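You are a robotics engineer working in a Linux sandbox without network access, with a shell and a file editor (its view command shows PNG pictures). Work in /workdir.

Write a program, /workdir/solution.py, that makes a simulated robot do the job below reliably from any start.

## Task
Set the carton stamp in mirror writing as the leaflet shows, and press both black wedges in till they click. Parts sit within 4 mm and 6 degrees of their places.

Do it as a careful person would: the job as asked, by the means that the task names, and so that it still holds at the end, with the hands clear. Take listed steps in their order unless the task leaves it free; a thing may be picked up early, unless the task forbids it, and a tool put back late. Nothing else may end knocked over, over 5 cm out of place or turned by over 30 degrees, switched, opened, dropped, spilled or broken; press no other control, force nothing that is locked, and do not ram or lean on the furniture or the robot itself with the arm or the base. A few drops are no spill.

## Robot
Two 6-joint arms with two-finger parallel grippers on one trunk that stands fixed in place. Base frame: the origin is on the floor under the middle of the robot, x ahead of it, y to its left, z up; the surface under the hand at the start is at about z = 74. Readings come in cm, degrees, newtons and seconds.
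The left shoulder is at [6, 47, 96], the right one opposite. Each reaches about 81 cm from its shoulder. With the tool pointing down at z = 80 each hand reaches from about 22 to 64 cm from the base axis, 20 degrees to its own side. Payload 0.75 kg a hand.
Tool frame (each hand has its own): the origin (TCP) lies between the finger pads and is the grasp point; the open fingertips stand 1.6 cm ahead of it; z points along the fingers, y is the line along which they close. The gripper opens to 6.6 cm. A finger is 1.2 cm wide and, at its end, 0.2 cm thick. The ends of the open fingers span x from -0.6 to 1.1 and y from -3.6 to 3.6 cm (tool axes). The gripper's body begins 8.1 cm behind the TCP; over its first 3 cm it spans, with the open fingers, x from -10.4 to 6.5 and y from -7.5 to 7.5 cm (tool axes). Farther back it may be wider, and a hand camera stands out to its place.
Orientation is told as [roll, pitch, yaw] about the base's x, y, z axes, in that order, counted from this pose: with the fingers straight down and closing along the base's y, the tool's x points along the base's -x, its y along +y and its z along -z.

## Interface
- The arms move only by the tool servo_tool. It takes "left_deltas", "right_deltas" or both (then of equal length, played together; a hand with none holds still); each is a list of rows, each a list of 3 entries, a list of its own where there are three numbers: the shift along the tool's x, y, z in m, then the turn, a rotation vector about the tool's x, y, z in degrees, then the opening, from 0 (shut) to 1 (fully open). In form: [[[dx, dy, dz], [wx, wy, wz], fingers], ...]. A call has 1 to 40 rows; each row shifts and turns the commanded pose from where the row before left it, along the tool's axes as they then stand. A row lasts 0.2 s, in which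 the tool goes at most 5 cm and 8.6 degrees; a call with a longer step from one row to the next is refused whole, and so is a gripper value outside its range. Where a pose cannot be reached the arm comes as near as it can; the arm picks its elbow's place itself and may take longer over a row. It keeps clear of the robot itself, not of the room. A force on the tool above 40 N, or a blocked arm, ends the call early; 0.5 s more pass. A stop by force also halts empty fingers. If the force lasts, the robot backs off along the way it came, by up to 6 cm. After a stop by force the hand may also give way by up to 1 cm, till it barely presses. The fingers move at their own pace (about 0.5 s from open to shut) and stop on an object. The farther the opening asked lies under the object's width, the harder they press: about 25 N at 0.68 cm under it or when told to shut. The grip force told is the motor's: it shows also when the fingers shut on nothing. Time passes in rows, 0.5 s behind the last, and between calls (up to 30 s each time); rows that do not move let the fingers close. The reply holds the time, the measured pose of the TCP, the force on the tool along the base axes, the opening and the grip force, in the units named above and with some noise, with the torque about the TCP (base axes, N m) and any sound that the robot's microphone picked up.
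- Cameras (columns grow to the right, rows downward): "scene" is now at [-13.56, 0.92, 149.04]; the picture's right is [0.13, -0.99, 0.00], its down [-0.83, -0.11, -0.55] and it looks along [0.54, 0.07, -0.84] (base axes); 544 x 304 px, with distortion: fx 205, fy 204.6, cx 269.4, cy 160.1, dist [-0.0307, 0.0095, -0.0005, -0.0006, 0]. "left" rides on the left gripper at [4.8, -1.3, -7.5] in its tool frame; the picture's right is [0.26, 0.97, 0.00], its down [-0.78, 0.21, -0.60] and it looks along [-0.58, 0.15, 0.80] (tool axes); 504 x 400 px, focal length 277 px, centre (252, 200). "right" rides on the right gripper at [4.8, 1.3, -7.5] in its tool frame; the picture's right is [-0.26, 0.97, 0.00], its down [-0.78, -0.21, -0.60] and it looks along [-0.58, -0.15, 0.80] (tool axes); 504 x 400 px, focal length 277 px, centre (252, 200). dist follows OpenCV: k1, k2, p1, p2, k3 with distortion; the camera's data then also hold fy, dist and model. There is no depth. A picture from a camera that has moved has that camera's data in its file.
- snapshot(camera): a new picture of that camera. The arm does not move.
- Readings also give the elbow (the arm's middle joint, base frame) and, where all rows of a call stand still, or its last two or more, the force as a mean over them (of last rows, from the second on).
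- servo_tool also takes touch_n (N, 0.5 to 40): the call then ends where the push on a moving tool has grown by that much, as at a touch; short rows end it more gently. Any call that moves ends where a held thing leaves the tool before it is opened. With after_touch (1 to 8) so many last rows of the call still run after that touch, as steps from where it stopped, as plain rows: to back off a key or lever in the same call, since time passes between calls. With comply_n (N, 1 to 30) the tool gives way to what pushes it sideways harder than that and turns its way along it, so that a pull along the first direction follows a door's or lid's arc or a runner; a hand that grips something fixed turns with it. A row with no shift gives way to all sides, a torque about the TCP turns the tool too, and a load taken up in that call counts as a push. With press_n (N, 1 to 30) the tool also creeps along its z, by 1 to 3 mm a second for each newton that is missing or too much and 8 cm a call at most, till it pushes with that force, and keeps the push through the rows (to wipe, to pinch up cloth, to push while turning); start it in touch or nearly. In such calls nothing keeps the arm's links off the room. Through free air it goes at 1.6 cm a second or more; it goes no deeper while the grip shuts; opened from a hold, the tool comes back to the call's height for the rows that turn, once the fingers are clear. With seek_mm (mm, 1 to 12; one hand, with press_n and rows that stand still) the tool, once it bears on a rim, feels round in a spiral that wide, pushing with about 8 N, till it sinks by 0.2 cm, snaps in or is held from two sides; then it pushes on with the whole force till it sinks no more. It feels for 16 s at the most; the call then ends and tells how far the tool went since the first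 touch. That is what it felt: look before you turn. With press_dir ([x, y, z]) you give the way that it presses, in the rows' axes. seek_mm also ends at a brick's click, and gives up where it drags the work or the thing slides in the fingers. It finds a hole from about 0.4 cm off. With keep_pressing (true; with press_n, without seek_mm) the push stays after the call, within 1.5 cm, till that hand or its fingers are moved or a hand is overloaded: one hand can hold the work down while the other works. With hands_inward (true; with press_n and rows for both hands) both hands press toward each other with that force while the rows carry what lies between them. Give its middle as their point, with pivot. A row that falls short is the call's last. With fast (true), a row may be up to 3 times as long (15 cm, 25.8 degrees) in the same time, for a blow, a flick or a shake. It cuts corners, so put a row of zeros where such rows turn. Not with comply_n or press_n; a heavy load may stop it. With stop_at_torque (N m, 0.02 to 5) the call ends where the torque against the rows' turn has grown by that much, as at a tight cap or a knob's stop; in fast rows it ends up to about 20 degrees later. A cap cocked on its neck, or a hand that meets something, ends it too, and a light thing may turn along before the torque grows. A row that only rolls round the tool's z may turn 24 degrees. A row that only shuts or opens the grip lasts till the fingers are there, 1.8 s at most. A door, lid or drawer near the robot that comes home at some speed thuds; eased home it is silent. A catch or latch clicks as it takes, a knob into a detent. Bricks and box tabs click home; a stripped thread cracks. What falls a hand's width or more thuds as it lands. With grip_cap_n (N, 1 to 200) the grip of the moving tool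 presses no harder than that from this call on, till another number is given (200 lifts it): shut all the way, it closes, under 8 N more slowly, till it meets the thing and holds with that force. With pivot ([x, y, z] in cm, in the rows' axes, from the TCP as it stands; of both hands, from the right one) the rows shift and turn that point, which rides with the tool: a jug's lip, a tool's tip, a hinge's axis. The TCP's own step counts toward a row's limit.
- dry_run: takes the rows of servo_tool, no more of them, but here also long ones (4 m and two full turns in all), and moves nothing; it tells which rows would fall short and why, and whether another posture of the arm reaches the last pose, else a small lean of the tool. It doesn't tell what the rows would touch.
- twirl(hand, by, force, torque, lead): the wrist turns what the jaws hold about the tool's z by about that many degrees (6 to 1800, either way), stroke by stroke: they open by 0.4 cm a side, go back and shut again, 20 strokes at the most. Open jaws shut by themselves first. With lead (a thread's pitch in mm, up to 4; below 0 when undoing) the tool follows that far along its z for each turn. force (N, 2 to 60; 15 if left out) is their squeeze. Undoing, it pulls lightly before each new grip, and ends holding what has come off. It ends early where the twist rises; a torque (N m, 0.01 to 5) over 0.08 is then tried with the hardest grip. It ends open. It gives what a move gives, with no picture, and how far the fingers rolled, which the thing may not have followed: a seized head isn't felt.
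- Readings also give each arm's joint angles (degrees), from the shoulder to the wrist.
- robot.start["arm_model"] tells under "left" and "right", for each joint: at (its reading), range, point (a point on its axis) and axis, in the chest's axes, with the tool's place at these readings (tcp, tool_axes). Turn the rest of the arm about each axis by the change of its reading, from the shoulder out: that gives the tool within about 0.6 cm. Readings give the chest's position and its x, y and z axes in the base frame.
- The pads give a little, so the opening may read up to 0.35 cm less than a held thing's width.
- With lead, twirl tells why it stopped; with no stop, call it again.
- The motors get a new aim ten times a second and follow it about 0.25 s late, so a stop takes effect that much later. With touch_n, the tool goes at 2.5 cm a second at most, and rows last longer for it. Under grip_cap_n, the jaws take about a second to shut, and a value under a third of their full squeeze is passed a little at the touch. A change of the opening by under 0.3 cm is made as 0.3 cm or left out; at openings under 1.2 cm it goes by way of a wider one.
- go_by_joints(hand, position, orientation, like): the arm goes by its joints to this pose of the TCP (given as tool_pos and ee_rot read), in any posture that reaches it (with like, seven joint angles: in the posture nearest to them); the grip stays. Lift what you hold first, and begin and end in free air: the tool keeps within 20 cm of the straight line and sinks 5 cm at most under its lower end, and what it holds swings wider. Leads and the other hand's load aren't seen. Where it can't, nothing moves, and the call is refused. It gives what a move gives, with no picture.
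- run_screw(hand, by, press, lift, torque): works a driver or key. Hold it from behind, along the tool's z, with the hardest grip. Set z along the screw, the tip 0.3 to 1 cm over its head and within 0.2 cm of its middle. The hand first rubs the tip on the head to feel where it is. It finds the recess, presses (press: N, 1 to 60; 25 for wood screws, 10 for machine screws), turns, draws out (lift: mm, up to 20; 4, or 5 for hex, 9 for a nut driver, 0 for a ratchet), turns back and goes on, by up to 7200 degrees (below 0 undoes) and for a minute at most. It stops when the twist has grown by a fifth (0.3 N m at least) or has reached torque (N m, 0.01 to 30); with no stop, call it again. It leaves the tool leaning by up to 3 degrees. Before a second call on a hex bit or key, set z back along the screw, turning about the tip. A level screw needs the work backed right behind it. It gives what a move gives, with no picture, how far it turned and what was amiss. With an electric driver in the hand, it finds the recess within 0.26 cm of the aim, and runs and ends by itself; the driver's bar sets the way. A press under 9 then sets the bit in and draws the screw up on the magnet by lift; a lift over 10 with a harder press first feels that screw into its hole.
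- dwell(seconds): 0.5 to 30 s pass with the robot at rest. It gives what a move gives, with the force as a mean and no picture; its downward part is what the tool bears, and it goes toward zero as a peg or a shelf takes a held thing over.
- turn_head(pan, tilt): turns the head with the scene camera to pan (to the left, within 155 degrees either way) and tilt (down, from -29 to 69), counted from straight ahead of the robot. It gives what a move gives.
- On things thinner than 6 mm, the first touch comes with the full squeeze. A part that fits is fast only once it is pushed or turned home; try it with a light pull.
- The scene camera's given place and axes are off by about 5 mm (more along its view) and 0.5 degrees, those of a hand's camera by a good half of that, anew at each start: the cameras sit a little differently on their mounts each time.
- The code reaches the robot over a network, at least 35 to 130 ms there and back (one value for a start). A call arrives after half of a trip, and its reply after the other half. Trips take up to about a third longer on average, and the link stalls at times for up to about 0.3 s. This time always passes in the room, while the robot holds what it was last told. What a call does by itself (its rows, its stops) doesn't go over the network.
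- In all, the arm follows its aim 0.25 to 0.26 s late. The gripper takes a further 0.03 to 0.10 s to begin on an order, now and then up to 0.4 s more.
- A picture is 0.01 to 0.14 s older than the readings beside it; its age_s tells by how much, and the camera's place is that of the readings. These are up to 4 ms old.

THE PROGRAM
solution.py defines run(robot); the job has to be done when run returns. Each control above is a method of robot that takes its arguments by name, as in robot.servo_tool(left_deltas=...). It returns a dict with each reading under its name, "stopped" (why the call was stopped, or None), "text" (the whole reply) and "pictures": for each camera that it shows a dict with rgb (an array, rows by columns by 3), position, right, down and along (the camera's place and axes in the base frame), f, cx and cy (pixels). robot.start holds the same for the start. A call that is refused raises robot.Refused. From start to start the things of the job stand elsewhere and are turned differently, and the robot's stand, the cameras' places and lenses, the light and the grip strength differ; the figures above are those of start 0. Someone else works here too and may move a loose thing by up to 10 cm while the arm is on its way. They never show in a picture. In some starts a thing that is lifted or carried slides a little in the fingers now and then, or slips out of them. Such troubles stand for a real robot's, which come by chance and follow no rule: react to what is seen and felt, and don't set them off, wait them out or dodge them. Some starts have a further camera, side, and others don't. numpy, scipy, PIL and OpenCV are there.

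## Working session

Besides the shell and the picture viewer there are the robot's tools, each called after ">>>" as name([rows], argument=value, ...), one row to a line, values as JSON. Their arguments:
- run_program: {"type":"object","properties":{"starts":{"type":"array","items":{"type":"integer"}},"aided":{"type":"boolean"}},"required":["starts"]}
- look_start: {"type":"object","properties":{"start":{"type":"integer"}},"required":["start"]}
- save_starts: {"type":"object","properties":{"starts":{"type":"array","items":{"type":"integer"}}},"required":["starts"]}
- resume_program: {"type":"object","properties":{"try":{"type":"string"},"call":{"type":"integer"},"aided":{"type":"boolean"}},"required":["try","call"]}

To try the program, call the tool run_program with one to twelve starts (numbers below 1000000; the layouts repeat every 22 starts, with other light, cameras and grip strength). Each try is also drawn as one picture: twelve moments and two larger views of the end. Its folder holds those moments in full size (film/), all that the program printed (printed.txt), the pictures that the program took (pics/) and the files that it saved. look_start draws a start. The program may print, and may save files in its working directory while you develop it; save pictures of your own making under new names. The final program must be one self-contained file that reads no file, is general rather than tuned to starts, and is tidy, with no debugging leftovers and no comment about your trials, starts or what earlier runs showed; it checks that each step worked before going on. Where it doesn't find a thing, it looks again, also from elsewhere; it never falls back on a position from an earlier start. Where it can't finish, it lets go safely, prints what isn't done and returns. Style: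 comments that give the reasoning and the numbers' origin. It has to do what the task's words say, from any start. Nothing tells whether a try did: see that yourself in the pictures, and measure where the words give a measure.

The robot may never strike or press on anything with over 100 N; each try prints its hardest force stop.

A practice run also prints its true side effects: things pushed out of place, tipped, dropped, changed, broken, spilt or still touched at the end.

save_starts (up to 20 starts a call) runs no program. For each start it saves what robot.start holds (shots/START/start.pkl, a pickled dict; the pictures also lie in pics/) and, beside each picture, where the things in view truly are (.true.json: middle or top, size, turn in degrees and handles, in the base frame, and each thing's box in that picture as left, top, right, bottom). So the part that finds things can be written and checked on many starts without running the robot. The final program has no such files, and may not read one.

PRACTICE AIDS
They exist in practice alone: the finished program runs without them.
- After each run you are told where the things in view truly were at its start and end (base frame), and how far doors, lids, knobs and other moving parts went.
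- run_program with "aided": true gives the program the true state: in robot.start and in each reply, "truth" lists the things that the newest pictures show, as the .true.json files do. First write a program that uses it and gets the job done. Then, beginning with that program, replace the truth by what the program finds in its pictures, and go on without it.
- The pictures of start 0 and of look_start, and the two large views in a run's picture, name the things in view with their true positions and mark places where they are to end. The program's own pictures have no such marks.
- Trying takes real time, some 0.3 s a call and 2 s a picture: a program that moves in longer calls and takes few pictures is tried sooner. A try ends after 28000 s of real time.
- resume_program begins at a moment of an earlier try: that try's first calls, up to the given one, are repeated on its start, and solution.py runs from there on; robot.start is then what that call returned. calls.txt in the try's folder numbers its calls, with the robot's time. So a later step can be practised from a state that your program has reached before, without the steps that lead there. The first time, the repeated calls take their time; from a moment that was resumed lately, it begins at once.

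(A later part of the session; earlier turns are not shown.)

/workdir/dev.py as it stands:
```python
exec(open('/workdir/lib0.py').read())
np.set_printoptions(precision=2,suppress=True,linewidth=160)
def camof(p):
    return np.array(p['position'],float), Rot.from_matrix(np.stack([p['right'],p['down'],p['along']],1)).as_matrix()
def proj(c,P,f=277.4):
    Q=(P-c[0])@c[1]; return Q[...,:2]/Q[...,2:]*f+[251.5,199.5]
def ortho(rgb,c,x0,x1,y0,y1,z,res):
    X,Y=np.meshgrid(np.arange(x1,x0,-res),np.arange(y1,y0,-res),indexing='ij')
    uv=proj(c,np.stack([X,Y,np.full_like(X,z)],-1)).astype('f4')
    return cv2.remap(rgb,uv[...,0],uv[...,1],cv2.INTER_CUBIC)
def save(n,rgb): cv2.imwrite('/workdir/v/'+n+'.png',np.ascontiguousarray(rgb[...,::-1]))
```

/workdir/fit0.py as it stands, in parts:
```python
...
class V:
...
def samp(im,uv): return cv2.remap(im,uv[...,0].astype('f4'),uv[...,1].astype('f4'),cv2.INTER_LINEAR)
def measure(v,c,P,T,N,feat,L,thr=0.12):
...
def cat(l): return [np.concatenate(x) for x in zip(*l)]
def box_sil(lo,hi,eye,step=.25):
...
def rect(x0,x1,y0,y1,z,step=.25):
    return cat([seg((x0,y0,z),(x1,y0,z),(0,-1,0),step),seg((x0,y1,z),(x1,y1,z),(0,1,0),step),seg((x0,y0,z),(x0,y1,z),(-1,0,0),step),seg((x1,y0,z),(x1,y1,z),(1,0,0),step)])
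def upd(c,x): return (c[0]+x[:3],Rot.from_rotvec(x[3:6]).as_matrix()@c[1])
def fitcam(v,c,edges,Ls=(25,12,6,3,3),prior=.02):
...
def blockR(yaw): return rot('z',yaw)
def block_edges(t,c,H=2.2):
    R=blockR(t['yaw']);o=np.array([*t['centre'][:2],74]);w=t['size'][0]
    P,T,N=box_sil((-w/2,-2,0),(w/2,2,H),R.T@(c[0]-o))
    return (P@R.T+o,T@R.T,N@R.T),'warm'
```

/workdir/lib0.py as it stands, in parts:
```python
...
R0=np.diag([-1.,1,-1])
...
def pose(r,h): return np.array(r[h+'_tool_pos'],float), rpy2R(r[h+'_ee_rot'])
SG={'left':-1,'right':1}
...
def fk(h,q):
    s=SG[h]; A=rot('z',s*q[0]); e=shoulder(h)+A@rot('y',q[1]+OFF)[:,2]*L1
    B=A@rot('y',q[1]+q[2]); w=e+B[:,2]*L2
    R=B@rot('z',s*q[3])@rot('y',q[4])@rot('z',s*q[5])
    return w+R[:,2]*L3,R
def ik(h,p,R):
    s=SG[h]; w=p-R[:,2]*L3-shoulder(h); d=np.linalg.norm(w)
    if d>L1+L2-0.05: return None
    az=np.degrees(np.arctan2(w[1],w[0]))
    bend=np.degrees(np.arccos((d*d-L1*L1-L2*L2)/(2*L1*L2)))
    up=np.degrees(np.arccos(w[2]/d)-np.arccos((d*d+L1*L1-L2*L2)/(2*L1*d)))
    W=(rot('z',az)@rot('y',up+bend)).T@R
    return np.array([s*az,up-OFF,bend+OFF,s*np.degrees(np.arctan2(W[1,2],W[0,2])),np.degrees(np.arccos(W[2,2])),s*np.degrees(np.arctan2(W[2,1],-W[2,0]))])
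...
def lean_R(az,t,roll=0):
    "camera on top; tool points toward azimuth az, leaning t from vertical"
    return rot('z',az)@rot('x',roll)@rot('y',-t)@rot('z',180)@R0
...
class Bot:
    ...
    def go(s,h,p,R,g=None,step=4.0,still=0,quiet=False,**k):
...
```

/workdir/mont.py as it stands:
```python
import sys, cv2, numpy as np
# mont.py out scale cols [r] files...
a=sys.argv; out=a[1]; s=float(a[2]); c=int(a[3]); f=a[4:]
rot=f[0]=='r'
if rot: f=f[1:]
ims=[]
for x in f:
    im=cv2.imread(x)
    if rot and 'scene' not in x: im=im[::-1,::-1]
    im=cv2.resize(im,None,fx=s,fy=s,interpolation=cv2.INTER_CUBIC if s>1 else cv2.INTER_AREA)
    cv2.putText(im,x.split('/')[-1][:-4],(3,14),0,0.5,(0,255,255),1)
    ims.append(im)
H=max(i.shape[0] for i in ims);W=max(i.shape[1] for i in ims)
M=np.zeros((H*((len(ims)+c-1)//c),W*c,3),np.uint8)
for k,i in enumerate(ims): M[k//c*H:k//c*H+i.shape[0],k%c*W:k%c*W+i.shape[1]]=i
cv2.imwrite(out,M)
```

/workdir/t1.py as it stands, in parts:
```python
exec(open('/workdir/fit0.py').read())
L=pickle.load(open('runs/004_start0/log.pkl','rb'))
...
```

```bash
cd /workdir; python3 - <<'E'
exec(open('/workdir/dev.py').read())
H=pickle.load(open('runs/005_start0/hy.pkl','rb'))
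def jac(h,q):
    p,R=fk(h,q);J=[]
    for j in range(6):
        d=np.zeros(6);d[j]=.01;p1,R1=fk(h,q+d);J.append(np.r_[(p1-p)/100,Rot.from_matrix(R1@R.T).as_rotvec()]/np.radians(.01))
    return np.array(J).T
X=[];Y=[]
for t,qc,qm,qj,F,T,tt in H:
    tau=jac('left',qm).T@np.r_[F,T]; print(str(t).ljust(5),qm-qc,'tau',tau); X.append(qm-qc);Y.append(tau)
X=np.array(X);Y=np.array(Y)
for j in range(6):
    k=np.polyfit(X[:,j],Y[:,j],1); print(j,k,np.std(Y[:,j]-np.polyval(k,X[:,j]))/abs(k[0]))
print(np.mean([h[2]-h[3] for h in H],0))
E
P=runs/005_start0/pics; ls $P/*png | xargs -n1 basename | tr '\n' ' '; F=($(ls $P/*.png | tail -n +4)); python3 mont.py v/a.png 1 3 ${F[@]:0:12}
```

```text
start [ 0.06 -0.89  0.68  0.24  0.17 -0.06] tau [-2.31  1.46  5.19  0.3   3.99  0.06]
0.3   [-0.05 -0.84  0.67 -0.05 -0.02 -0.31] tau [-1.95  1.48  5.05  0.21  3.92 -0.02]
0.6   [-0.03 -0.37 -0.2   0.32  0.55 -0.22] tau [-2.08  1.57  5.31  0.19  4.14 -0.02]
0.9   [-0.13 -0.56 -0.09  0.24  0.38 -0.37] tau [-1.15 -0.77  2.3  -0.12  2.48 -0.09]
1.2   [-0.23 -0.39 -0.14  0.68  0.25 -0.73] tau [-1.96  2.28  5.72  0.29  4.23  0.03]
1.5   [-0.08 -0.38 -0.18  0.36  0.34 -0.14] tau [-1.52  0.24  2.82  0.07  2.5   0.02]
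2     [-0.18 -0.53  0.22  0.38 -0.08 -0.51] tau [-2.27  2.45  5.95  0.2   4.41 -0.05]
2.5   [-0.12 -0.38 -0.18  0.47  0.18 -0.68] tau [-2.07  1.93  5.63  0.11  4.41 -0.09]
2     [ 0.12  0.17 -0.32  0.53 -0.02 -0.18] tau [ 0.86 -2.48 -3.53 -0.23 -2.15  0.04]
1.5   [ 0.21  0.67 -0.67  0.53  0.51 -0.33] tau [-0.02  0.78  1.46  0.31  0.88  0.1 ]
1     [ 0.11  1.14 -0.48  0.57  0.12 -0.16] tau [ 0.73  0.47 -0.52  0.14 -0.79  0.02]
0.5   [ 0.09  1.63 -0.99  0.94  0.91 -0.4 ] tau [ 0.92  0.96 -0.87  0.19 -1.15  0.08]
0     [ 0.14  2.08 -1.07  0.68  0.65 -0.11] tau [ 2.25 -0.38 -4.47 -0.   -3.85  0.05]
-0.3  [ 0.23  2.36 -0.91  0.43  0.67 -0.19] tau [ 2.38 -0.19 -5.04  0.02 -4.42  0.11]
-0.6  [ 0.15  2.45 -0.93  0.66  0.67 -0.29] tau [ 3.26  0.34 -4.95  0.19 -4.61  0.08]
-0.9  [ 0.08  2.41 -0.96  1.04  0.72 -0.69] tau [ 2.22 -0.07 -4.93 -0.04 -4.27  0.11]
-1.2  [ 0.19  2.36 -0.57  0.37  0.23 -0.21] tau [ 2.04  0.79 -4.03  0.   -3.83  0.03]
-1.5  [ 0.18  2.52 -1.    0.69  0.55 -0.25] tau [ 1.84  0.9  -3.82  0.02 -3.73  0.07]
-2    [ 0.19  2.31 -0.61  0.44  0.3  -0.09] tau [ 2.25  0.15 -4.87 -0.07 -4.25  0.05]
-2.5  [ 0.13  2.19 -0.65  0.95  0.56 -0.27] tau [ 2.14  1.3  -3.97  0.03 -3.85  0.06]
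-2    [-0.09  1.66 -0.32  0.43  0.7  -0.45] tau [-1.19  4.36  3.86  0.28  1.62 -0.08]
-1    [-0.14  0.68 -0.23  0.66  0.39 -0.64] tau [-1.48  2.78  4.33  0.23  2.68 -0.03]
0     [-0.05 -0.36  0.09  0.2   0.08 -0.08] tau [-1.97  1.32  4.9   0.14  3.87 -0.04]
dwell [-0.05 -0.29 -0.03  0.24  0.09 -0.04] tau [-0.7   0.58  2.6   0.1   2.1  -0.05]
gbj   [ 0.23  2.73 -0.13 -0.05  0.24  0.04] tau [ 1.63  1.5  -3.66 -0.17 -2.53  0.02]
same  [ 0.21  2.69 -0.01  0.05  0.24 -0.1 ] tau [ 1.71  1.39 -3.6  -0.15 -2.48  0.02]
back  [-0.01  0.2   1.31 -0.34 -0.39  0.54] tau [-2.46  0.94  4.71  0.06  3.77 -0.03]
0 [11.21 -0.43] 0.09515153641287989
1 [-0.1   1.06] 12.266874273969052
2 [5.27 1.93] 0.5745571869713912
3 [0.06 0.06] 2.352700264786711
4 [-5.77  2.04] 0.5146829512005648
5 [0.01 0.02] 6.726894749881963
[-0.01 -0.1   0.13  0.04 -0.    0.  ]
000_left.png 000_right.png 000_scene.png 004_right.png 005_left.png 007_right.png 009_right.png 010_left.png 013_right.png 014_left.png 018_right.png 020_right.png 022_right.png 025_left.png 027_left.png 030_left.png 039_left.png 046_left.png 055_left.png 060_left.png 
```

View /workdir/v/a.png

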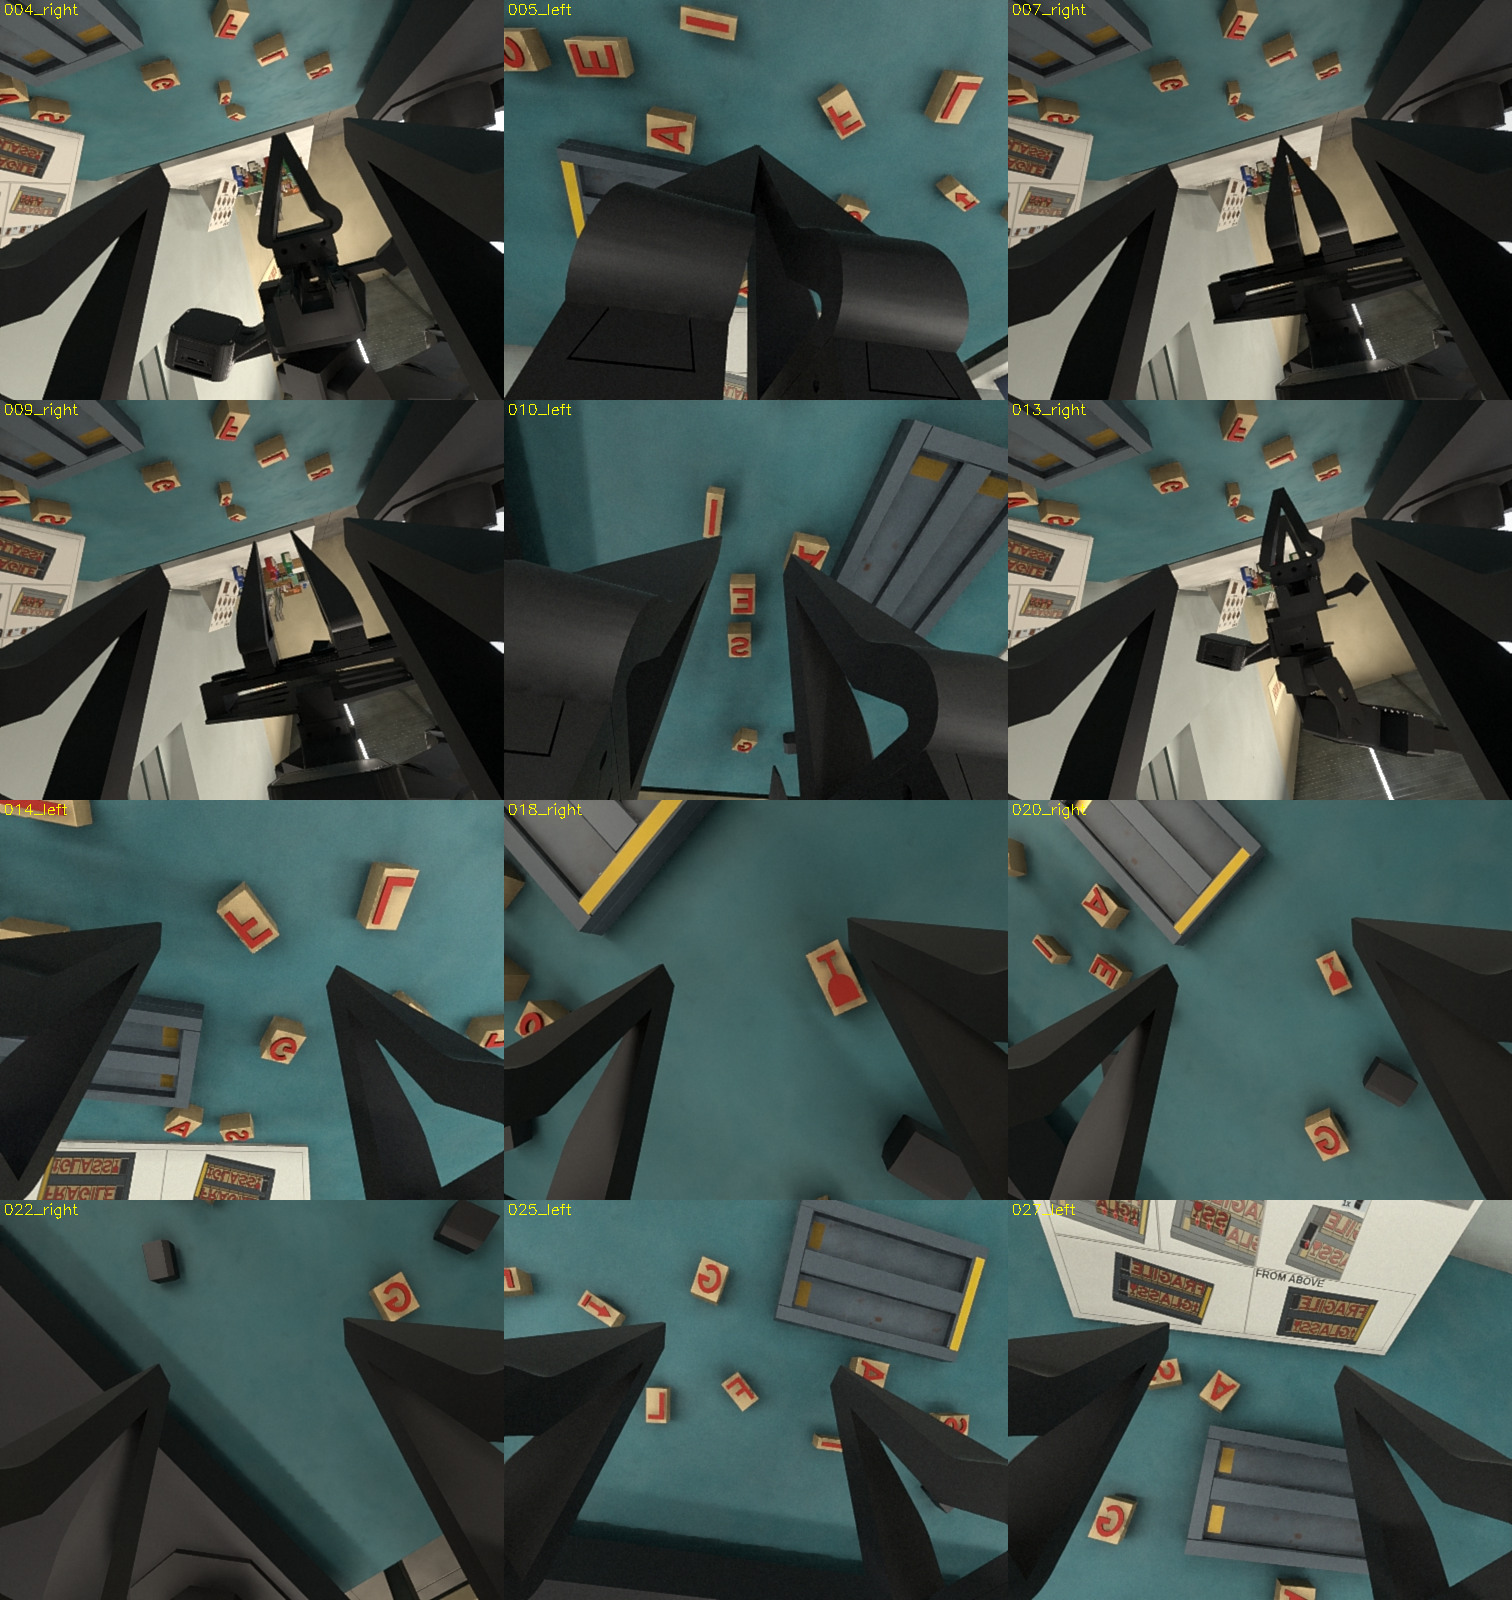

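```bash
cd /workdir; cat lib0.py > solution.py; cat >> solution.py <<'E'
def run(robot):
    b=Bot(robot); H=[]
    b.go('right',[30,-35,100],R0,quiet=True)
    R=lean_R(0,35,-8); p0=np.array([57.3,6,81.])
    b.go('left',p0+[0,0,9],R,quiet=True)
    def rec(tag):
        m=pose(b.r,'left')
        H.append((tag,b.cmd['left'],m,b.r['left_wrist_force'],b.r['t']))
    for i in range(4):
        b.go('left',p0,R,quiet=True); rec('down')
        b.go('left',p0+[0,0,6],R,quiet=True); rec('up')
    for i in range(3):
        b.go('left',p0,R,quiet=True,step=.5,still=3); rec('slowdown')
        b.go('left',p0+[0,0,6],R,quiet=True,step=.5,still=3); rec('slowup')
    b.go('left',p0,R,quiet=True); rec('down')
    for i in range(4):
        b.go('left',p0,R,quiet=True); rec('zero')
    for i in list(range(1,9))+list(range(7,-5,-1)):
        b.go('left',p0+[i*.1,0,0],R,quiet=True); rec('x%d'%i)
    for i in range(3):
        b.r=robot.dwell(seconds=2); rec('dwell')
    pickle.dump(H,open('hy.pkl','wb'))
E
```

```text
(no output)
```

>>> run_program(starts=[7])

```text
start 7: the program ran to its end; ended at 64 s after 44 calls; force stops 0; side effects: none; picture: runs/006_start7/film.png
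truly, at the start (base frame, cm): letter f block middle [43.2, 20.0, 75.2], turned -55.0 degrees; letter r block middle [63.8, 42.6, 75.2], turned 98.0 degrees; letter a block middle [43.0, -7.4, 75.2], turned -41.0 degrees; letter g block middle [63.8, -13.7, 75.2], turned 74.0 degrees; letter i block middle [39.3, 32.1, 75.2], turned 98.0 degrees; letter l block middle [46.6, 27.7, 75.2], turned 39.0 degrees; letter e block middle [64.4, -29.7, 75.2], turned -40.0 degrees; arrow block middle [52.4, 23.3, 75.2], turned -178.0 degrees; letter g block middle [33.5, 15.6, 75.2], turned -126.0 degrees; letter l block middle [23.3, 24.5, 75.2], turned -162.0 degrees; letter a block middle [53.2, -19.3, 75.2], turned 125.0 degrees; letter s block middle [55.1, 35.3, 75.2], turned 69.0 degrees; letter s block middle [36.0, -11.0, 75.2], turned 7.0 degrees; goblet block middle [54.6, -30.1, 75.2], turned 15.0 degrees; locking wedge middle [43.2, -32.4, 75.1], turned 87.0 degrees; locking wedge middle [43.2, -17.2, 75.1], turned -11.0 degrees
truly, at the end (base frame, cm): letter f block middle [43.2, 20.0, 75.2], turned -55.0 degrees; letter r block middle [63.8, 42.6, 75.2], turned 98.0 degrees; letter a block middle [43.0, -7.4, 75.2], turned -41.0 degrees; letter g block middle [63.8, -13.7, 75.2], turned 74.0 degrees; letter i block middle [39.3, 32.1, 75.2], turned 98.0 degrees; letter l block middle [46.6, 27.7, 75.2], turned 39.0 degrees; letter e block middle [64.4, -29.7, 75.2], turned -40.0 degrees; arrow block middle [52.4, 23.3, 75.2], turned -178.0 degrees; letter g block middle [33.5, 15.6, 75.2], turned -126.0 degrees; letter l block middle [23.3, 24.5, 75.2], turned -162.0 degrees; letter a block middle [53.2, -19.3, 75.2], turned 125.0 degrees; letter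 s block middle [55.1, 35.3, 75.2], turned 69.0 degrees; letter s block middle [36.0, -11.0, 75.2], turned 7.0 degrees; goblet block middle [54.6, -30.1, 75.2], turned 15.0 degrees; locking wedge middle [43.2, -32.4, 75.1], turned 87.0 degrees; locking wedge middle [43.2, -17.2, 75.1], turned -11.0 degrees
```

```bash
cd /workdir; cat > hy.py <<'E'
exec(open('/workdir/dev.py').read())
import sys
H=pickle.load(open(sys.argv[1]+'/hy.pkl','rb'))
for t,c,m,F,tt in H:
    print(t.ljust(8),m[0]-[57.3,6,81],Rot.from_matrix(m[1]@c[1].T).as_rotvec(degrees=True).round(1),'dq',ik('left',*m)-ik('left',*c),F,tt)
E
python3 hy.py runs/006_start7
```

```text
down     [ 0.   -0.29  0.8 ] [-0.4 -0.3  0.1] dq [ 0.22 -0.51 -0.45  0.15  0.55 -0.02] [0.8, -1.3, 3.9] 8.3
up       [-0.5   0.24  3.29] [ 1.5  1.9 -0. ] dq [ 0.12  2.13  0.45  0.11 -0.15  0.14] [0.4, -0.5, -6.2] 9.3
down     [ 0.14 -0.35  0.9 ] [-0.5 -0.1  0.1] dq [ 0.11 -0.24 -1.27  0.8   1.02 -0.66] [0.5, -0.9, 4.9] 10.3
up       [-0.53  0.3   3.42] [1.5 1.9 0.2] dq [ 0.13  1.92  0.6   0.03 -0.01  0.35] [1.1, -0.2, -6.2] 11.2
down     [ 0.03 -0.24  0.93] [-0.5 -0.1  0.4] dq [ 0.14 -0.62 -0.57  0.49  0.79 -0.06] [1.5, -2.3, 4.8] 12.2
up       [-0.42  0.18  3.23] [1.5 1.9 0.2] dq [ 0.14  2.48 -0.12  0.09  0.14  0.27] [0.7, 0.3, -6.1] 13.2
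down     [ 0.05 -0.32  1.03] [-0.5 -0.1  0.3] dq [ 0.16 -0.57 -0.87  0.68  0.98 -0.34] [2.0, -2.0, 4.0] 14.2
up       [-0.42  0.16  3.23] [1.5 1.9 0.2] dq [ 0.15  2.52 -0.19  0.09  0.17  0.27] [0.7, -0.1, -7.0] 15.2
slowdown [ 0.11 -0.24  0.5 ] [-0.4 -0.   0.1] dq [ 0.04 -0.05 -0.89  0.64  0.57 -0.48] [1.3, -0.6, 3.5] 18.7
slowup   [-0.36  0.21  3.3 ] [1.5 1.9 0.2] dq [ 0.07  2.48 -0.26  0.18  0.23  0.11] [8.1, -7.7, -5.5] 22.3
slowdown [ 0.19 -0.28  0.74] [-0.5 -0.1  0.1] dq [-0.   -0.18 -1.07  0.78  0.64 -0.65] [1.8, -2.4, 4.8] 25.9
slowup   [-0.44  0.33  3.29] [1.6 2.  0.2] dq [0.05 2.22 0.22 0.15 0.16 0.19] [1.1, -1.3, -7.9] 29.5
slowdown [ 0.16 -0.26  0.78] [-0.5 -0.1  0.2] dq [ 0.02 -0.27 -0.95  0.7   0.69 -0.48] [2.3, -1.6, 5.5] 33.0
slowup   [-0.4   0.31  3.26] [1.6 2.  0.2] dq [0.03 2.36 0.02 0.18 0.21 0.13] [2.2, 0.2, -7.5] 36.6
down     [ 0.02 -0.14  1.01] [-0.5 -0.1  0.3] dq [ 0.05 -0.91 -0.16  0.53  0.61 -0.2 ] [1.9, -2.6, 5.0] 37.6
zero     [ 0.02 -0.14  0.97] [-0.5 -0.1  0.2] dq [ 0.03 -0.9  -0.11  0.56  0.49 -0.3 ] [1.8, -2.0, 4.6] 38.4
zero     [ 0.03 -0.12  0.92] [-0.5 -0.1  0.2] dq [ 0.04 -0.81 -0.18  0.49  0.58 -0.24] [2.2, -1.2, 4.8] 39.1
zero     [ 0.02 -0.11  0.89] [-0.5 -0.1  0.2] dq [ 0.04 -0.82 -0.11  0.45  0.52 -0.19] [1.3, -1.7, 4.1] 39.9
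zero     [ 0.   -0.12  0.87] [-0.5 -0.1  0.2] dq [ 0.06 -0.82 -0.07  0.42  0.49 -0.13] [0.1, -0.7, 4.6] 40.7
x1       [-0.05 -0.06  0.52] [-0.2  0.1  0.2] dq [ 0.12 -0.68  0.28  0.3   0.37  0.03] [-14.0, 13.9, 2.7] 41.5
x2       [-0.04 -0.04  0.37] [-0.1  0.1  0.1] dq [ 0.18 -0.7   0.61  0.08  0.16  0.27] [-14.4, 14.3, 3.6] 42.2
x3       [ 0.13 -0.18  0.43] [-0.3 -0.  -0.1] dq [ 0.18 -0.56  0.28  0.24  0.07 -0.01] [-15.9, 14.8, 2.7] 43.0
x4       [ 0.21 -0.11  0.37] [-0.2 -0.  -0. ] dq [ 0.17 -0.61  0.48  0.09  0.02  0.14] [-15.3, 16.0, 3.4] 43.8
x5       [ 0.31 -0.23  0.36] [-0.2 -0.  -0. ] dq [ 0.26 -0.4   0.08  0.14  0.22  0.11] [-15.6, 16.7, 3.6] 44.6
x6       [ 0.41 -0.2   0.44] [-0.3 -0.  -0.1] dq [ 0.21 -0.58  0.29  0.22  0.09  0.02] [-16.2, 15.3, 3.3] 45.3
x7       [ 0.59 -0.24  0.43] [-0.3 -0.   0. ] dq [ 0.2  -0.33 -0.19  0.29  0.33 -0.03] [-16.6, 15.9, 3.0] 46.1
x8       [ 0.67 -0.25  0.39] [-0.3 -0.   0. ] dq [ 0.22 -0.31 -0.14  0.24  0.28  0.05] [-15.7, 14.5, 2.7] 46.9
x7       [ 0.68 -0.25  0.39] [-0.3 -0.   0. ] dq [ 0.14 -0.11 -0.54  0.4   0.42 -0.19] [-14.9, 13.8, 4.1] 47.7
x6       [ 0.69 -0.25  0.38] [-0.3 -0.   0. ] dq [ 0.07  0.1  -0.94  0.55  0.55 -0.43] [-1.1, 0.8, 3.7] 48.4
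x5       [ 0.63 -0.13  0.19] [-0.2  0.2  0.1] dq [-0.04  0.3  -1.06  0.7   0.7  -0.57] [5.5, -6.1, 1.4] 49.2
x4       [ 0.56 -0.05  0.07] [-0.1  0.2  0.2] dq [-0.1   0.38 -0.99  0.58  0.63 -0.49] [6.6, -5.8, 1.5] 50.0
x3       [ 0.4   0.05 -0.27] [0.1 0.5 0.3] dq [-0.14  0.65 -0.98  0.72  0.72 -0.56] [9.5, -8.4, 0.4] 50.8
x2       [ 0.24  0.09 -0.53] [0.3 0.6 0.3] dq [-0.11  0.84 -0.87  0.61  0.65 -0.44] [7.8, -7.2, -0.1] 51.5
x1       [ 0.14  0.07 -0.59] [0.4 0.7 0.2] dq [-0.09  0.95 -1.    0.59  0.71 -0.49] [9.0, -9.0, 0.0] 52.3
x0       [ 0.09  0.06 -0.69] [0.4 0.8 0.3] dq [-0.13  1.21 -1.33  0.74  0.86 -0.56] [10.2, -9.0, -0.3] 53.1
x-1      [-0.05  0.18 -0.98] [0.5 0.9 0.2] dq [-0.19  1.3  -0.99  0.65  0.57 -0.56] [10.8, -10.0, -1.7] 53.9
x-2      [-0.29  0.19 -1.29] [0.8 1.1 0.3] dq [-0.08  1.54 -0.93  0.56  0.67 -0.36] [12.9, -11.4, -2.9] 54.6
x-3      [-0.43  0.2  -1.42] [0.8 1.2 0.3] dq [-0.08  1.64 -0.91  0.62  0.65 -0.43] [12.7, -12.6, -3.6] 55.4
x-4      [-0.49  0.19 -1.51] [0.9 1.3 0.3] dq [-0.1   1.89 -1.27  0.78  0.87 -0.58] [13.9, -13.0, -4.4] 56.2
dwell    [-0.57  0.19 -1.56] [0.9 1.3 0.2] dq [-0.06  1.79 -0.95  0.69  0.66 -0.49] [12.2, -12.1, -4.3] 58.7
dwell    [-0.59  0.18 -1.53] [0.9 1.3 0.2] dq [-0.03  1.74 -0.92  0.68  0.68 -0.48] [10.4, -9.9, -3.7] 61.3
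dwell    [-0.61  0.18 -1.49] [0.9 1.2 0.2] dq [ 0.    1.64 -0.76  0.49  0.6  -0.3 ] [8.7, -7.8, -3.4] 63.9
```

```bash
cd /workdir; python3 - <<'E'
exec(open('/workdir/fit0.py').read())
L=pickle.load(open('runs/005_start0/log.pkl','rb'))
T0={tuple(t['centre']):t for l in L for t in l['truth'] if 'block' in t['name']}
def corr(l):
    v=V(l['pic']);c=v.c;tp,tR=pose(l['r'],l['cam'])
    a,d={'left':([.2,.4,1.8],[.15,-.22,.4]),'right':([1.6,.6,3.7],[.45,-.15,0])}[l['cam']]
    D=Rot.from_rotvec(tR@a,degrees=True).as_matrix(); return v,(tp+D@(c[0]-tp)+d,D@c[1])
def edges(c):
    E=[block_edges(t,c) for t in T0.values() if ((np.array(t['centre'])-c[0])@c[1])[2]>3 and np.abs(proj(c,np.array(t['centre']))-[252,200]).max()<260]
    P,T,N=box_sil((47.1,-6.6,74),(60.9,16.6,76.4),c[0],.5); E.append(((P,T,N),'warm'))
    return E
ims=[]
for i,ax in((0,0),(2,1)):
    l=L[i];v,c=corr(l); c,res,*_=fitcam(v,c,edges,(8,5,3,3),prior=.3)
    tp,tR=pose(l['r'],'left'); tp=tp+[.15,-.22,.4]; tR=tR@Rot.from_rotvec([.2,.4,1.8],degrees=True).as_matrix()
    A,Z=np.meshgrid(np.arange(-5,5,.02),np.arange(-9,3,.02)); P=tp+A[...,None]*tR[:,ax]+Z[...,None]*tR[:,2]
    o=cv2.remap(l['pic']['rgb'],*proj(c,P).astype('f4').transpose(2,0,1),cv2.INTER_CUBIC); o=np.clip((o/255.)**.6*280,0,255).astype('u1')
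    for a in range(-4,5): o[::5,int((a+5)/.02)]=(255,0,0) if a else (0,255,0)
    for z in range(-8,3): o[int((z+9)/.02),::5]=(255,0,0) if z else (0,255,0)
    ims.append(o)
l=L[7];v,c=corr(l); t=[t for t in T0.values() if 'gob' in t['name']][0]
c,*_=fitcam(v,c,edges,(12,8,5,3),prior=.3); c2,*_=fitcam(v,c,lambda c:[block_edges(t,c)],(4,3,3),prior=.5)
R=blockR(t['yaw']);o=np.array([*t['centre'][:2],76.5]); cl=(R.T@(c2[0]-o),R.T@c2[1])
X,Y=np.meshgrid(np.arange(-1.6,1.6,.008),-np.arange(-2.4,2.4,.008))
im=cv2.remap(l['pic']['rgb'],*proj(cl,np.stack([X,Y,0*X],-1)).astype('f4').transpose(2,0,1),cv2.INTER_CUBIC)
for x in np.arange(-1.5,1.6,.5): im[::4,int((x+1.6)/.008)]=255 if x else (0,0,255)
for y in np.arange(-2,2.1,.5): im[int((y+2.4)/.008),::4]=255 if y else (0,0,255)
ims.append(im[:600]); save('a',np.hstack(ims))
def hit(c,u,z): d=c[1]@[(u[0]-251.5)/277.4,(u[1]-199.5)/277.4,1]; return c[0]+d*(z-c[0][2])/d[2]
v,c=corr(L[11]); c,*_=fitcam(v,c,edges,(8,5,3),prior=.3); print('leaflet foot',hit(c,(64,116),74),hit(c,(379,155),74))
v,c=corr(L[10]); c,*_=fitcam(v,c,edges,(8,5,3),prior=.3); print('edge',[hit(c,u,z) for u in((100,320),(380,360),(100,370)) for z in(74,83)])
v,c=corr(L[9]);print('edge',[hit(c,u,z) for u in((0,50),(110,170),(320,390)) for z in(74,83)])
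E
```

```text
leaflet foot [71.52 35.86 74.  ] [76.17 -7.13 74.  ]
edge [array([18.21, 31.96, 74.  ]), array([24.06, 29.06, 83.  ]), array([18.21, -6.72, 74.  ]), array([24.06,  0.44, 83.  ]), array([11.41, 30.92, 74.  ]), array([19.02, 28.28, 83.  ])]
edge [array([15.91,  7.4 , 74.  ]), array([21.04, -2.3 , 83.  ]), array([ 14.66, -14.27,  74.  ]), array([ 20.12, -18.35,  83.  ]), array([ 13.18, -57.64,  74.  ]), array([ 19.02, -50.47,  83.  ])]
```

View /workdir/v/a.png

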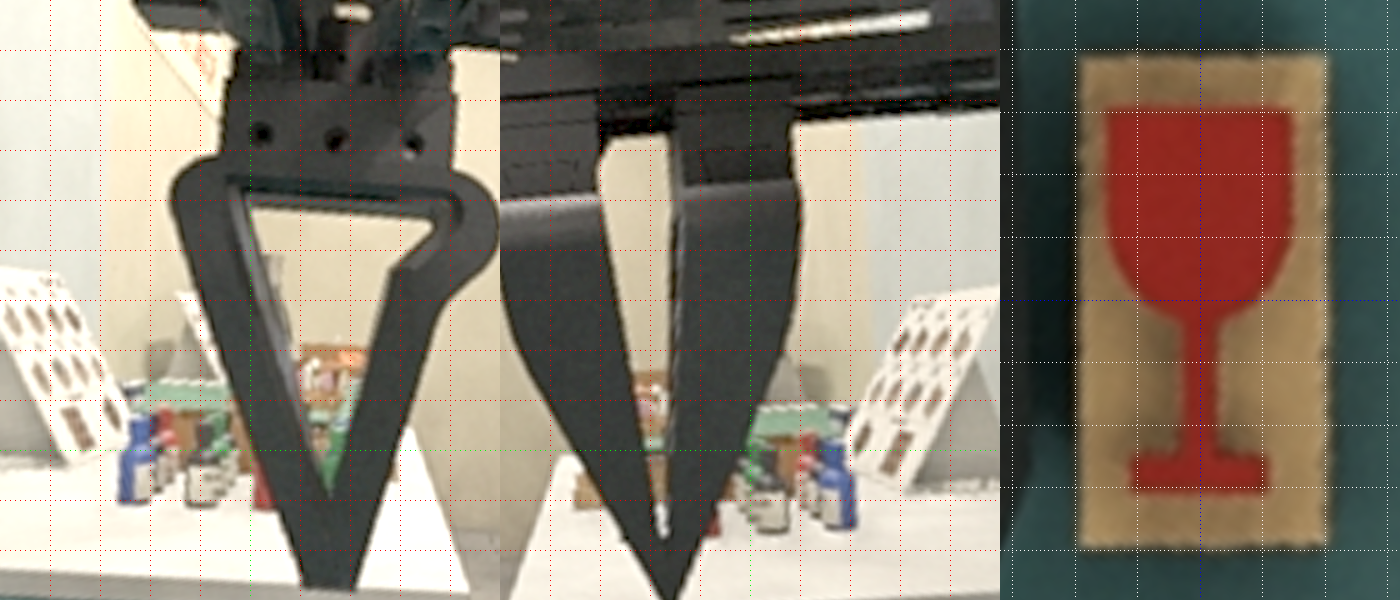

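```bash
cd /workdir; cat > t2.py <<'E'
exec(open('/workdir/fit0.py').read())
D=[]
for s in range(20):
    S=pickle.load(open(f'shots/{s}/start.pkl','rb'))
    for h in SG: D.append((f'{s}{h[0]}',h,S['pictures'][h],S))
L=pickle.load(open('runs/005_start0/log.pkl','rb'))
D+=[('0l','left',l['pic'],l['r']) for l in L if l['tag'] in('g.4','open')]
def rel(p,r,h):
    c=camof(p);tp,tR=pose(r,h); return tR.T@(c[0]-tp),tR.T@c[1]
for h in SG:
    a=[rel(p,r,hh) for k,hh,p,r in D if hh==h]; print(h,np.mean([x[0] for x in a],0).round(3),Rot.from_matrix([x[1] for x in a]).mean().as_matrix().round(4).tolist())
M={h:(np.array([4.82,1.28*SG[h],-7.535]),Rot.from_matrix([rel(p,r,hh)[1] for k,hh,p,r in D if hh==h]).mean().as_matrix()) for h in SG}
def fedges(x,g):
    xa,xb,ta,sa,oa,sb,ob=x;E=[]
    for sg in(-1,1):
        m=np.array([1,sg,1.])
        A=np.array([xa,g/2+ta,1.6]);B=np.array([xb,g/2,1.6]);A0=np.array([xa,g/2,1.6])
        def sg_(a,b,o,n): t=(b-a)/np.linalg.norm(b-a); return (a+(b-a)*np.linspace(.12,.9,n)[:,None])*m,np.tile(t*m,(n,1)),np.tile(np.array(o)*m,(n,1))
        E+=[sg_(A,A+2.5*np.array([sa,oa,-1]),(1,1,1),10),sg_(A0,B,(0,-1,1),6),sg_(B,B+3.5*np.array([-sb,ob,-1]),(-1,-1,0),12)]
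    return cat(E)
x=np.array([.55,-.55,.15,.33,.5,.33,.09]); keys=sorted({d[0] for d in D}); off={k:np.zeros(3) for k in keys}
Vs=[V(d[2]) for d in D]
for Lr in(20,12,6,3,3):
    ms=[]
    for v,(k,h,p,r) in zip(Vs,D):
        g=r[h+'_finger_gap']; c=(M[h][0]+off[k],M[h][1]); ok,q,n=measure(v,c,*fedges(x,g),'dark',Lr,.1); ms.append((k,h,g,ok,q,n))
    def f(z,split=False):
        o={k:z[7+3*i:10+3*i] for i,k in enumerate(keys)}; E={g:fedges(z[:7],g)[0] for g in {m[2] for m in ms}}
        R=[((proj((M[h][0]+o[k],M[h][1]),E[g])-q)*n).sum(1)[ok] for k,h,g,ok,q,n in ms]
        if split: return R
        return np.r_[np.concatenate(R),z[7:]*.5,z[7:].reshape(-1,3).mean(0)*30,(z[3]-.33)*10,(z[5]-.33)*10]
    r=least_squares(f,np.r_[x,np.concatenate([off[k] for k in keys])],loss='soft_l1',f_scale=Lr/6,max_nfev=12)
    x=r.x[:7];off={k:r.x[7+3*i:10+3*i] for i,k in enumerate(keys)}
print('x',x.round(3)); O=np.array(list(off.values())); print(O.mean(0),O.std(0),np.linalg.norm(O,axis=1).round(2))
R=f(r.x,True); print(np.array([np.median(abs(a)) for a in R]),[len(a) for a in R]); print(off['0l'],off['0r'])
E
python3 t2.py
cat > t3.py <<'E'
exec(open('/workdir/fit0.py').read())
L=pickle.load(open('l4.pkl','rb'))[:10]
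def model(x,c):
    px,pw,py0,py1,pz,bx,by0,by1,bz,H=x
    E=[(box_sil((47.1,-6.6,74),(60.9,16.6,74+H),c[0],.4),'warm')]
    for s in(-1,1): E.append(([a for a in cat([rect(54+s*px-pw,54+s*px+pw,5+py0,5+py1,74+pz,.01)])],'yel'))
    return E
def fixed(x0,x1,y0,y1,z,n):
    t=np.linspace(.1,.9,n)[:,None];C=np.array([(x0,y0,z),(x1,y0,z),(x1,y1,z),(x0,y1,z)]);N=[(0,-1,0),(1,0,0),(0,1,0),(-1,0,0)]
    return cat([(C[i]+(C[(i+1)%4]-C[i])*t,np.tile((C[(i+1)%4]-C[i])/np.linalg.norm(C[(i+1)%4]-C[i]),(n,1)),np.tile(np.array(N[i],float),(n,1))) for i in range(4)])
def model(x,c0):
    px,pw,py0,py1,pz,bx,by0,by1,bz=x
    return [(box_sil((47.1,-6.6,74),(60.9,16.6,76.4),c0[0],.4),'warm')]+[(fixed(54+s*px-pw,54+s*px+pw,5+py0,5+py1,74+pz,6),'yel') for s in(-1,1)]+[(fixed(54-bx,54+bx,5+by0,5+by1,74+bz,10),'yel')]
x=np.array([3.25,1.4,8.2,9.6,1.22,5.5,-11.4,-10.2,2.45]); cs=[l['true'] for l in L];Vs=[V(l['pic']) for l in L]
for Lr in(4,3,3):
    ms=[[measure(v,c,*e,ft,Lr) for e,ft in model(x,l['true'])] for v,c,l in zip(Vs,cs,L)]
    def f(z):
        R=[]
        for i,(c,m,l) in enumerate(zip(cs,ms,L)):
            cc=upd(c,z[9+6*i:15+6*i])
            R+=[((proj(cc,e[0])-q)*n).sum(1)[ok] for (e,ft),(ok,q,n) in zip(model(z[:9],l['true']),m)]+[z[9+6*i:15+6*i]*[3,3,3,60,60,60]]
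        return np.concatenate(R)
    r=least_squares(f,np.r_[x,np.zeros(60)],loss='cauchy',f_scale=.5,max_nfev=10);x=r.x[:9];cs=[upd(c,r.x[9+6*i:15+6*i]) for i,c in enumerate(cs)]
print(x.round(3),np.median(abs(r.fun)))
# brightness profiles across the rim, back-projected on the top plane
import sys
for i in(1,2,3,4,5,6,7,8):
    c=cs[i];v=Vs[i];xs=np.arange(47,61,.02);best=None
    for y0 in np.arange(-4,13,1.):
        X,Y=np.meshgrid(xs,y0+np.linspace(0,1,8));uv=proj(c,np.stack([X,Y,0*X+76.4],-1));pr=samp(v.rgb,uv).mean((0,2));sc=((pr>38)&(uv[0,:,1]>0)&(uv[0,:,1]<399)&(uv[0,:,0]>0)&(uv[0,:,0]<503)).mean()
        if best is None or sc>best[0]: best=(sc,pr)
    d=np.gradient(cv2.GaussianBlur(best[1][None],(0,0),1.2)[0]);pk=[k for k in range(2,len(d)-2) if abs(d[k])>.9 and abs(d[k])==abs(d[max(0,k-3):k+4]).max()]
    print(i,'cam',(c[0]-[54,5,76.4]).round(1),' '.join('%.2f(%+.0f)'%(xs[k]-54,d[k]*5) for k in pk if min(abs(abs(xs[k]-54)-a) for a in(1.2,5.3))<.7))
E
python3 t3.py
```

```text
left [ 4.82 -1.28 -7.53] [[0.2564, -0.7755, -0.5769], [0.9666, 0.2057, 0.153], [0.0, -0.5968, 0.8024]]
right [ 4.81  1.27 -7.56] [[-0.2558, -0.7756, -0.577], [0.9667, -0.2054, -0.1525], [-0.0002, -0.5968, 0.8024]]
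x [ 0.82 -0.13  0.32  0.21  0.4   0.35  0.1 ]
[-0.    0.01  0.14] [0.26 0.12 0.3 ] [0.4  0.24 0.27 0.45 0.31 0.55 0.3  0.23 0.35 0.3  0.34 0.56 0.65 0.56 0.63 0.04 0.25 0.48 0.63 0.35 0.73 0.19 0.22 0.86 0.51 0.23 0.37 0.35 0.12 0.37 0.37
 0.21 0.21 0.79 0.21 0.41 0.35 0.62 0.22 0.49]
[0.29 0.29 0.06 0.21 0.21 0.19 0.24 0.14 0.17 0.17 0.34 0.49 0.22 0.14 0.27 0.42 0.68 0.15 0.32 0.34 0.18 0.14 0.17 0.22 0.12 0.12 0.18 0.26 0.1  0.32 0.17
 0.1  0.23 0.12 0.16 0.16 0.18 0.15 0.07 0.13 0.25 0.3 ] [55, 54, 54, 55, 55, 55, 53, 51, 55, 52, 55, 55, 54, 55, 54, 51, 55, 56, 54, 55, 56, 53, 54, 51, 55, 56, 55, 56, 54, 56, 55, 54, 55, 56, 56, 51, 54, 52, 52, 54, 55, 55]
[ 0.34  0.07 -0.2 ] [-0.01 -0.02  0.24]
[  3.31   1.41   8.16   9.59   1.34   5.53 -11.58 -10.41   2.41] 0.16576231577286027
1 cam [-8.7  4.4 20. ] -5.62(-19) -5.16(+8) -1.70(-19) -1.44(+27) -1.22(+6) 1.04(-14) 4.64(-22) 5.20(+32)
2 cam [-4.4  9.3 15.8] -5.48(-27) -5.32(-16) -5.02(+5) -4.82(+5) -1.44(-22) -1.30(+28) -1.12(+14) 1.10(-20) 1.24(+5) 4.74(-26) 5.22(+36) 5.48(+6)
3 cam [ 1.2  8.6 15.2] -5.48(-35) -5.24(-36) -4.92(+24) -4.70(+7) -1.90(-6) -1.74(-5) -1.12(+19) 1.12(-20) 1.26(-19) 1.52(+8) 1.78(+7) 5.08(-26) 5.28(+33) 5.48(+14)
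4 cam [-4.3  1.2 15.3] -5.50(-23) -5.32(-22) -4.90(+8) -1.44(-20) -1.30(+25) -1.10(+12) 1.14(-22) 1.48(+6) 4.74(-24) 5.22(+40)
5 cam [-4.4 -2.3 15.2] -5.48(-19) -5.32(-19) -4.92(+9) -4.66(+5) -1.44(-22) -1.30(+23) -1.10(+17) 1.14(-19) 4.74(-22) 5.24(+36) 5.48(+5)
6 cam [ 0.9  0.3 15. ] -5.48(-22) -5.26(-43) -4.94(+23) -4.80(+12) -1.12(+13) 1.12(-21) 1.26(-15) 1.40(+7) 1.64(+6) 5.06(-26) 5.28(+31) 5.48(+18)
7 cam [-1.3  5.1 15.7] -5.48(-34) -5.30(-22) -5.08(+16) -4.76(+7) -1.12(+14) 1.12(-25) 1.72(+5) 4.94(-21) 5.26(+35) 5.48(+6)
8 cam [-3.1 -2.5 15.3] -5.48(-26) -5.30(-18) -5.16(+5) -4.98(+7) -4.84(+6) -4.70(+6) -1.36(-14) -1.26(+23) -1.10(+11) 1.14(-24) 1.54(+6) 4.82(-22) 5.24(+41)
```

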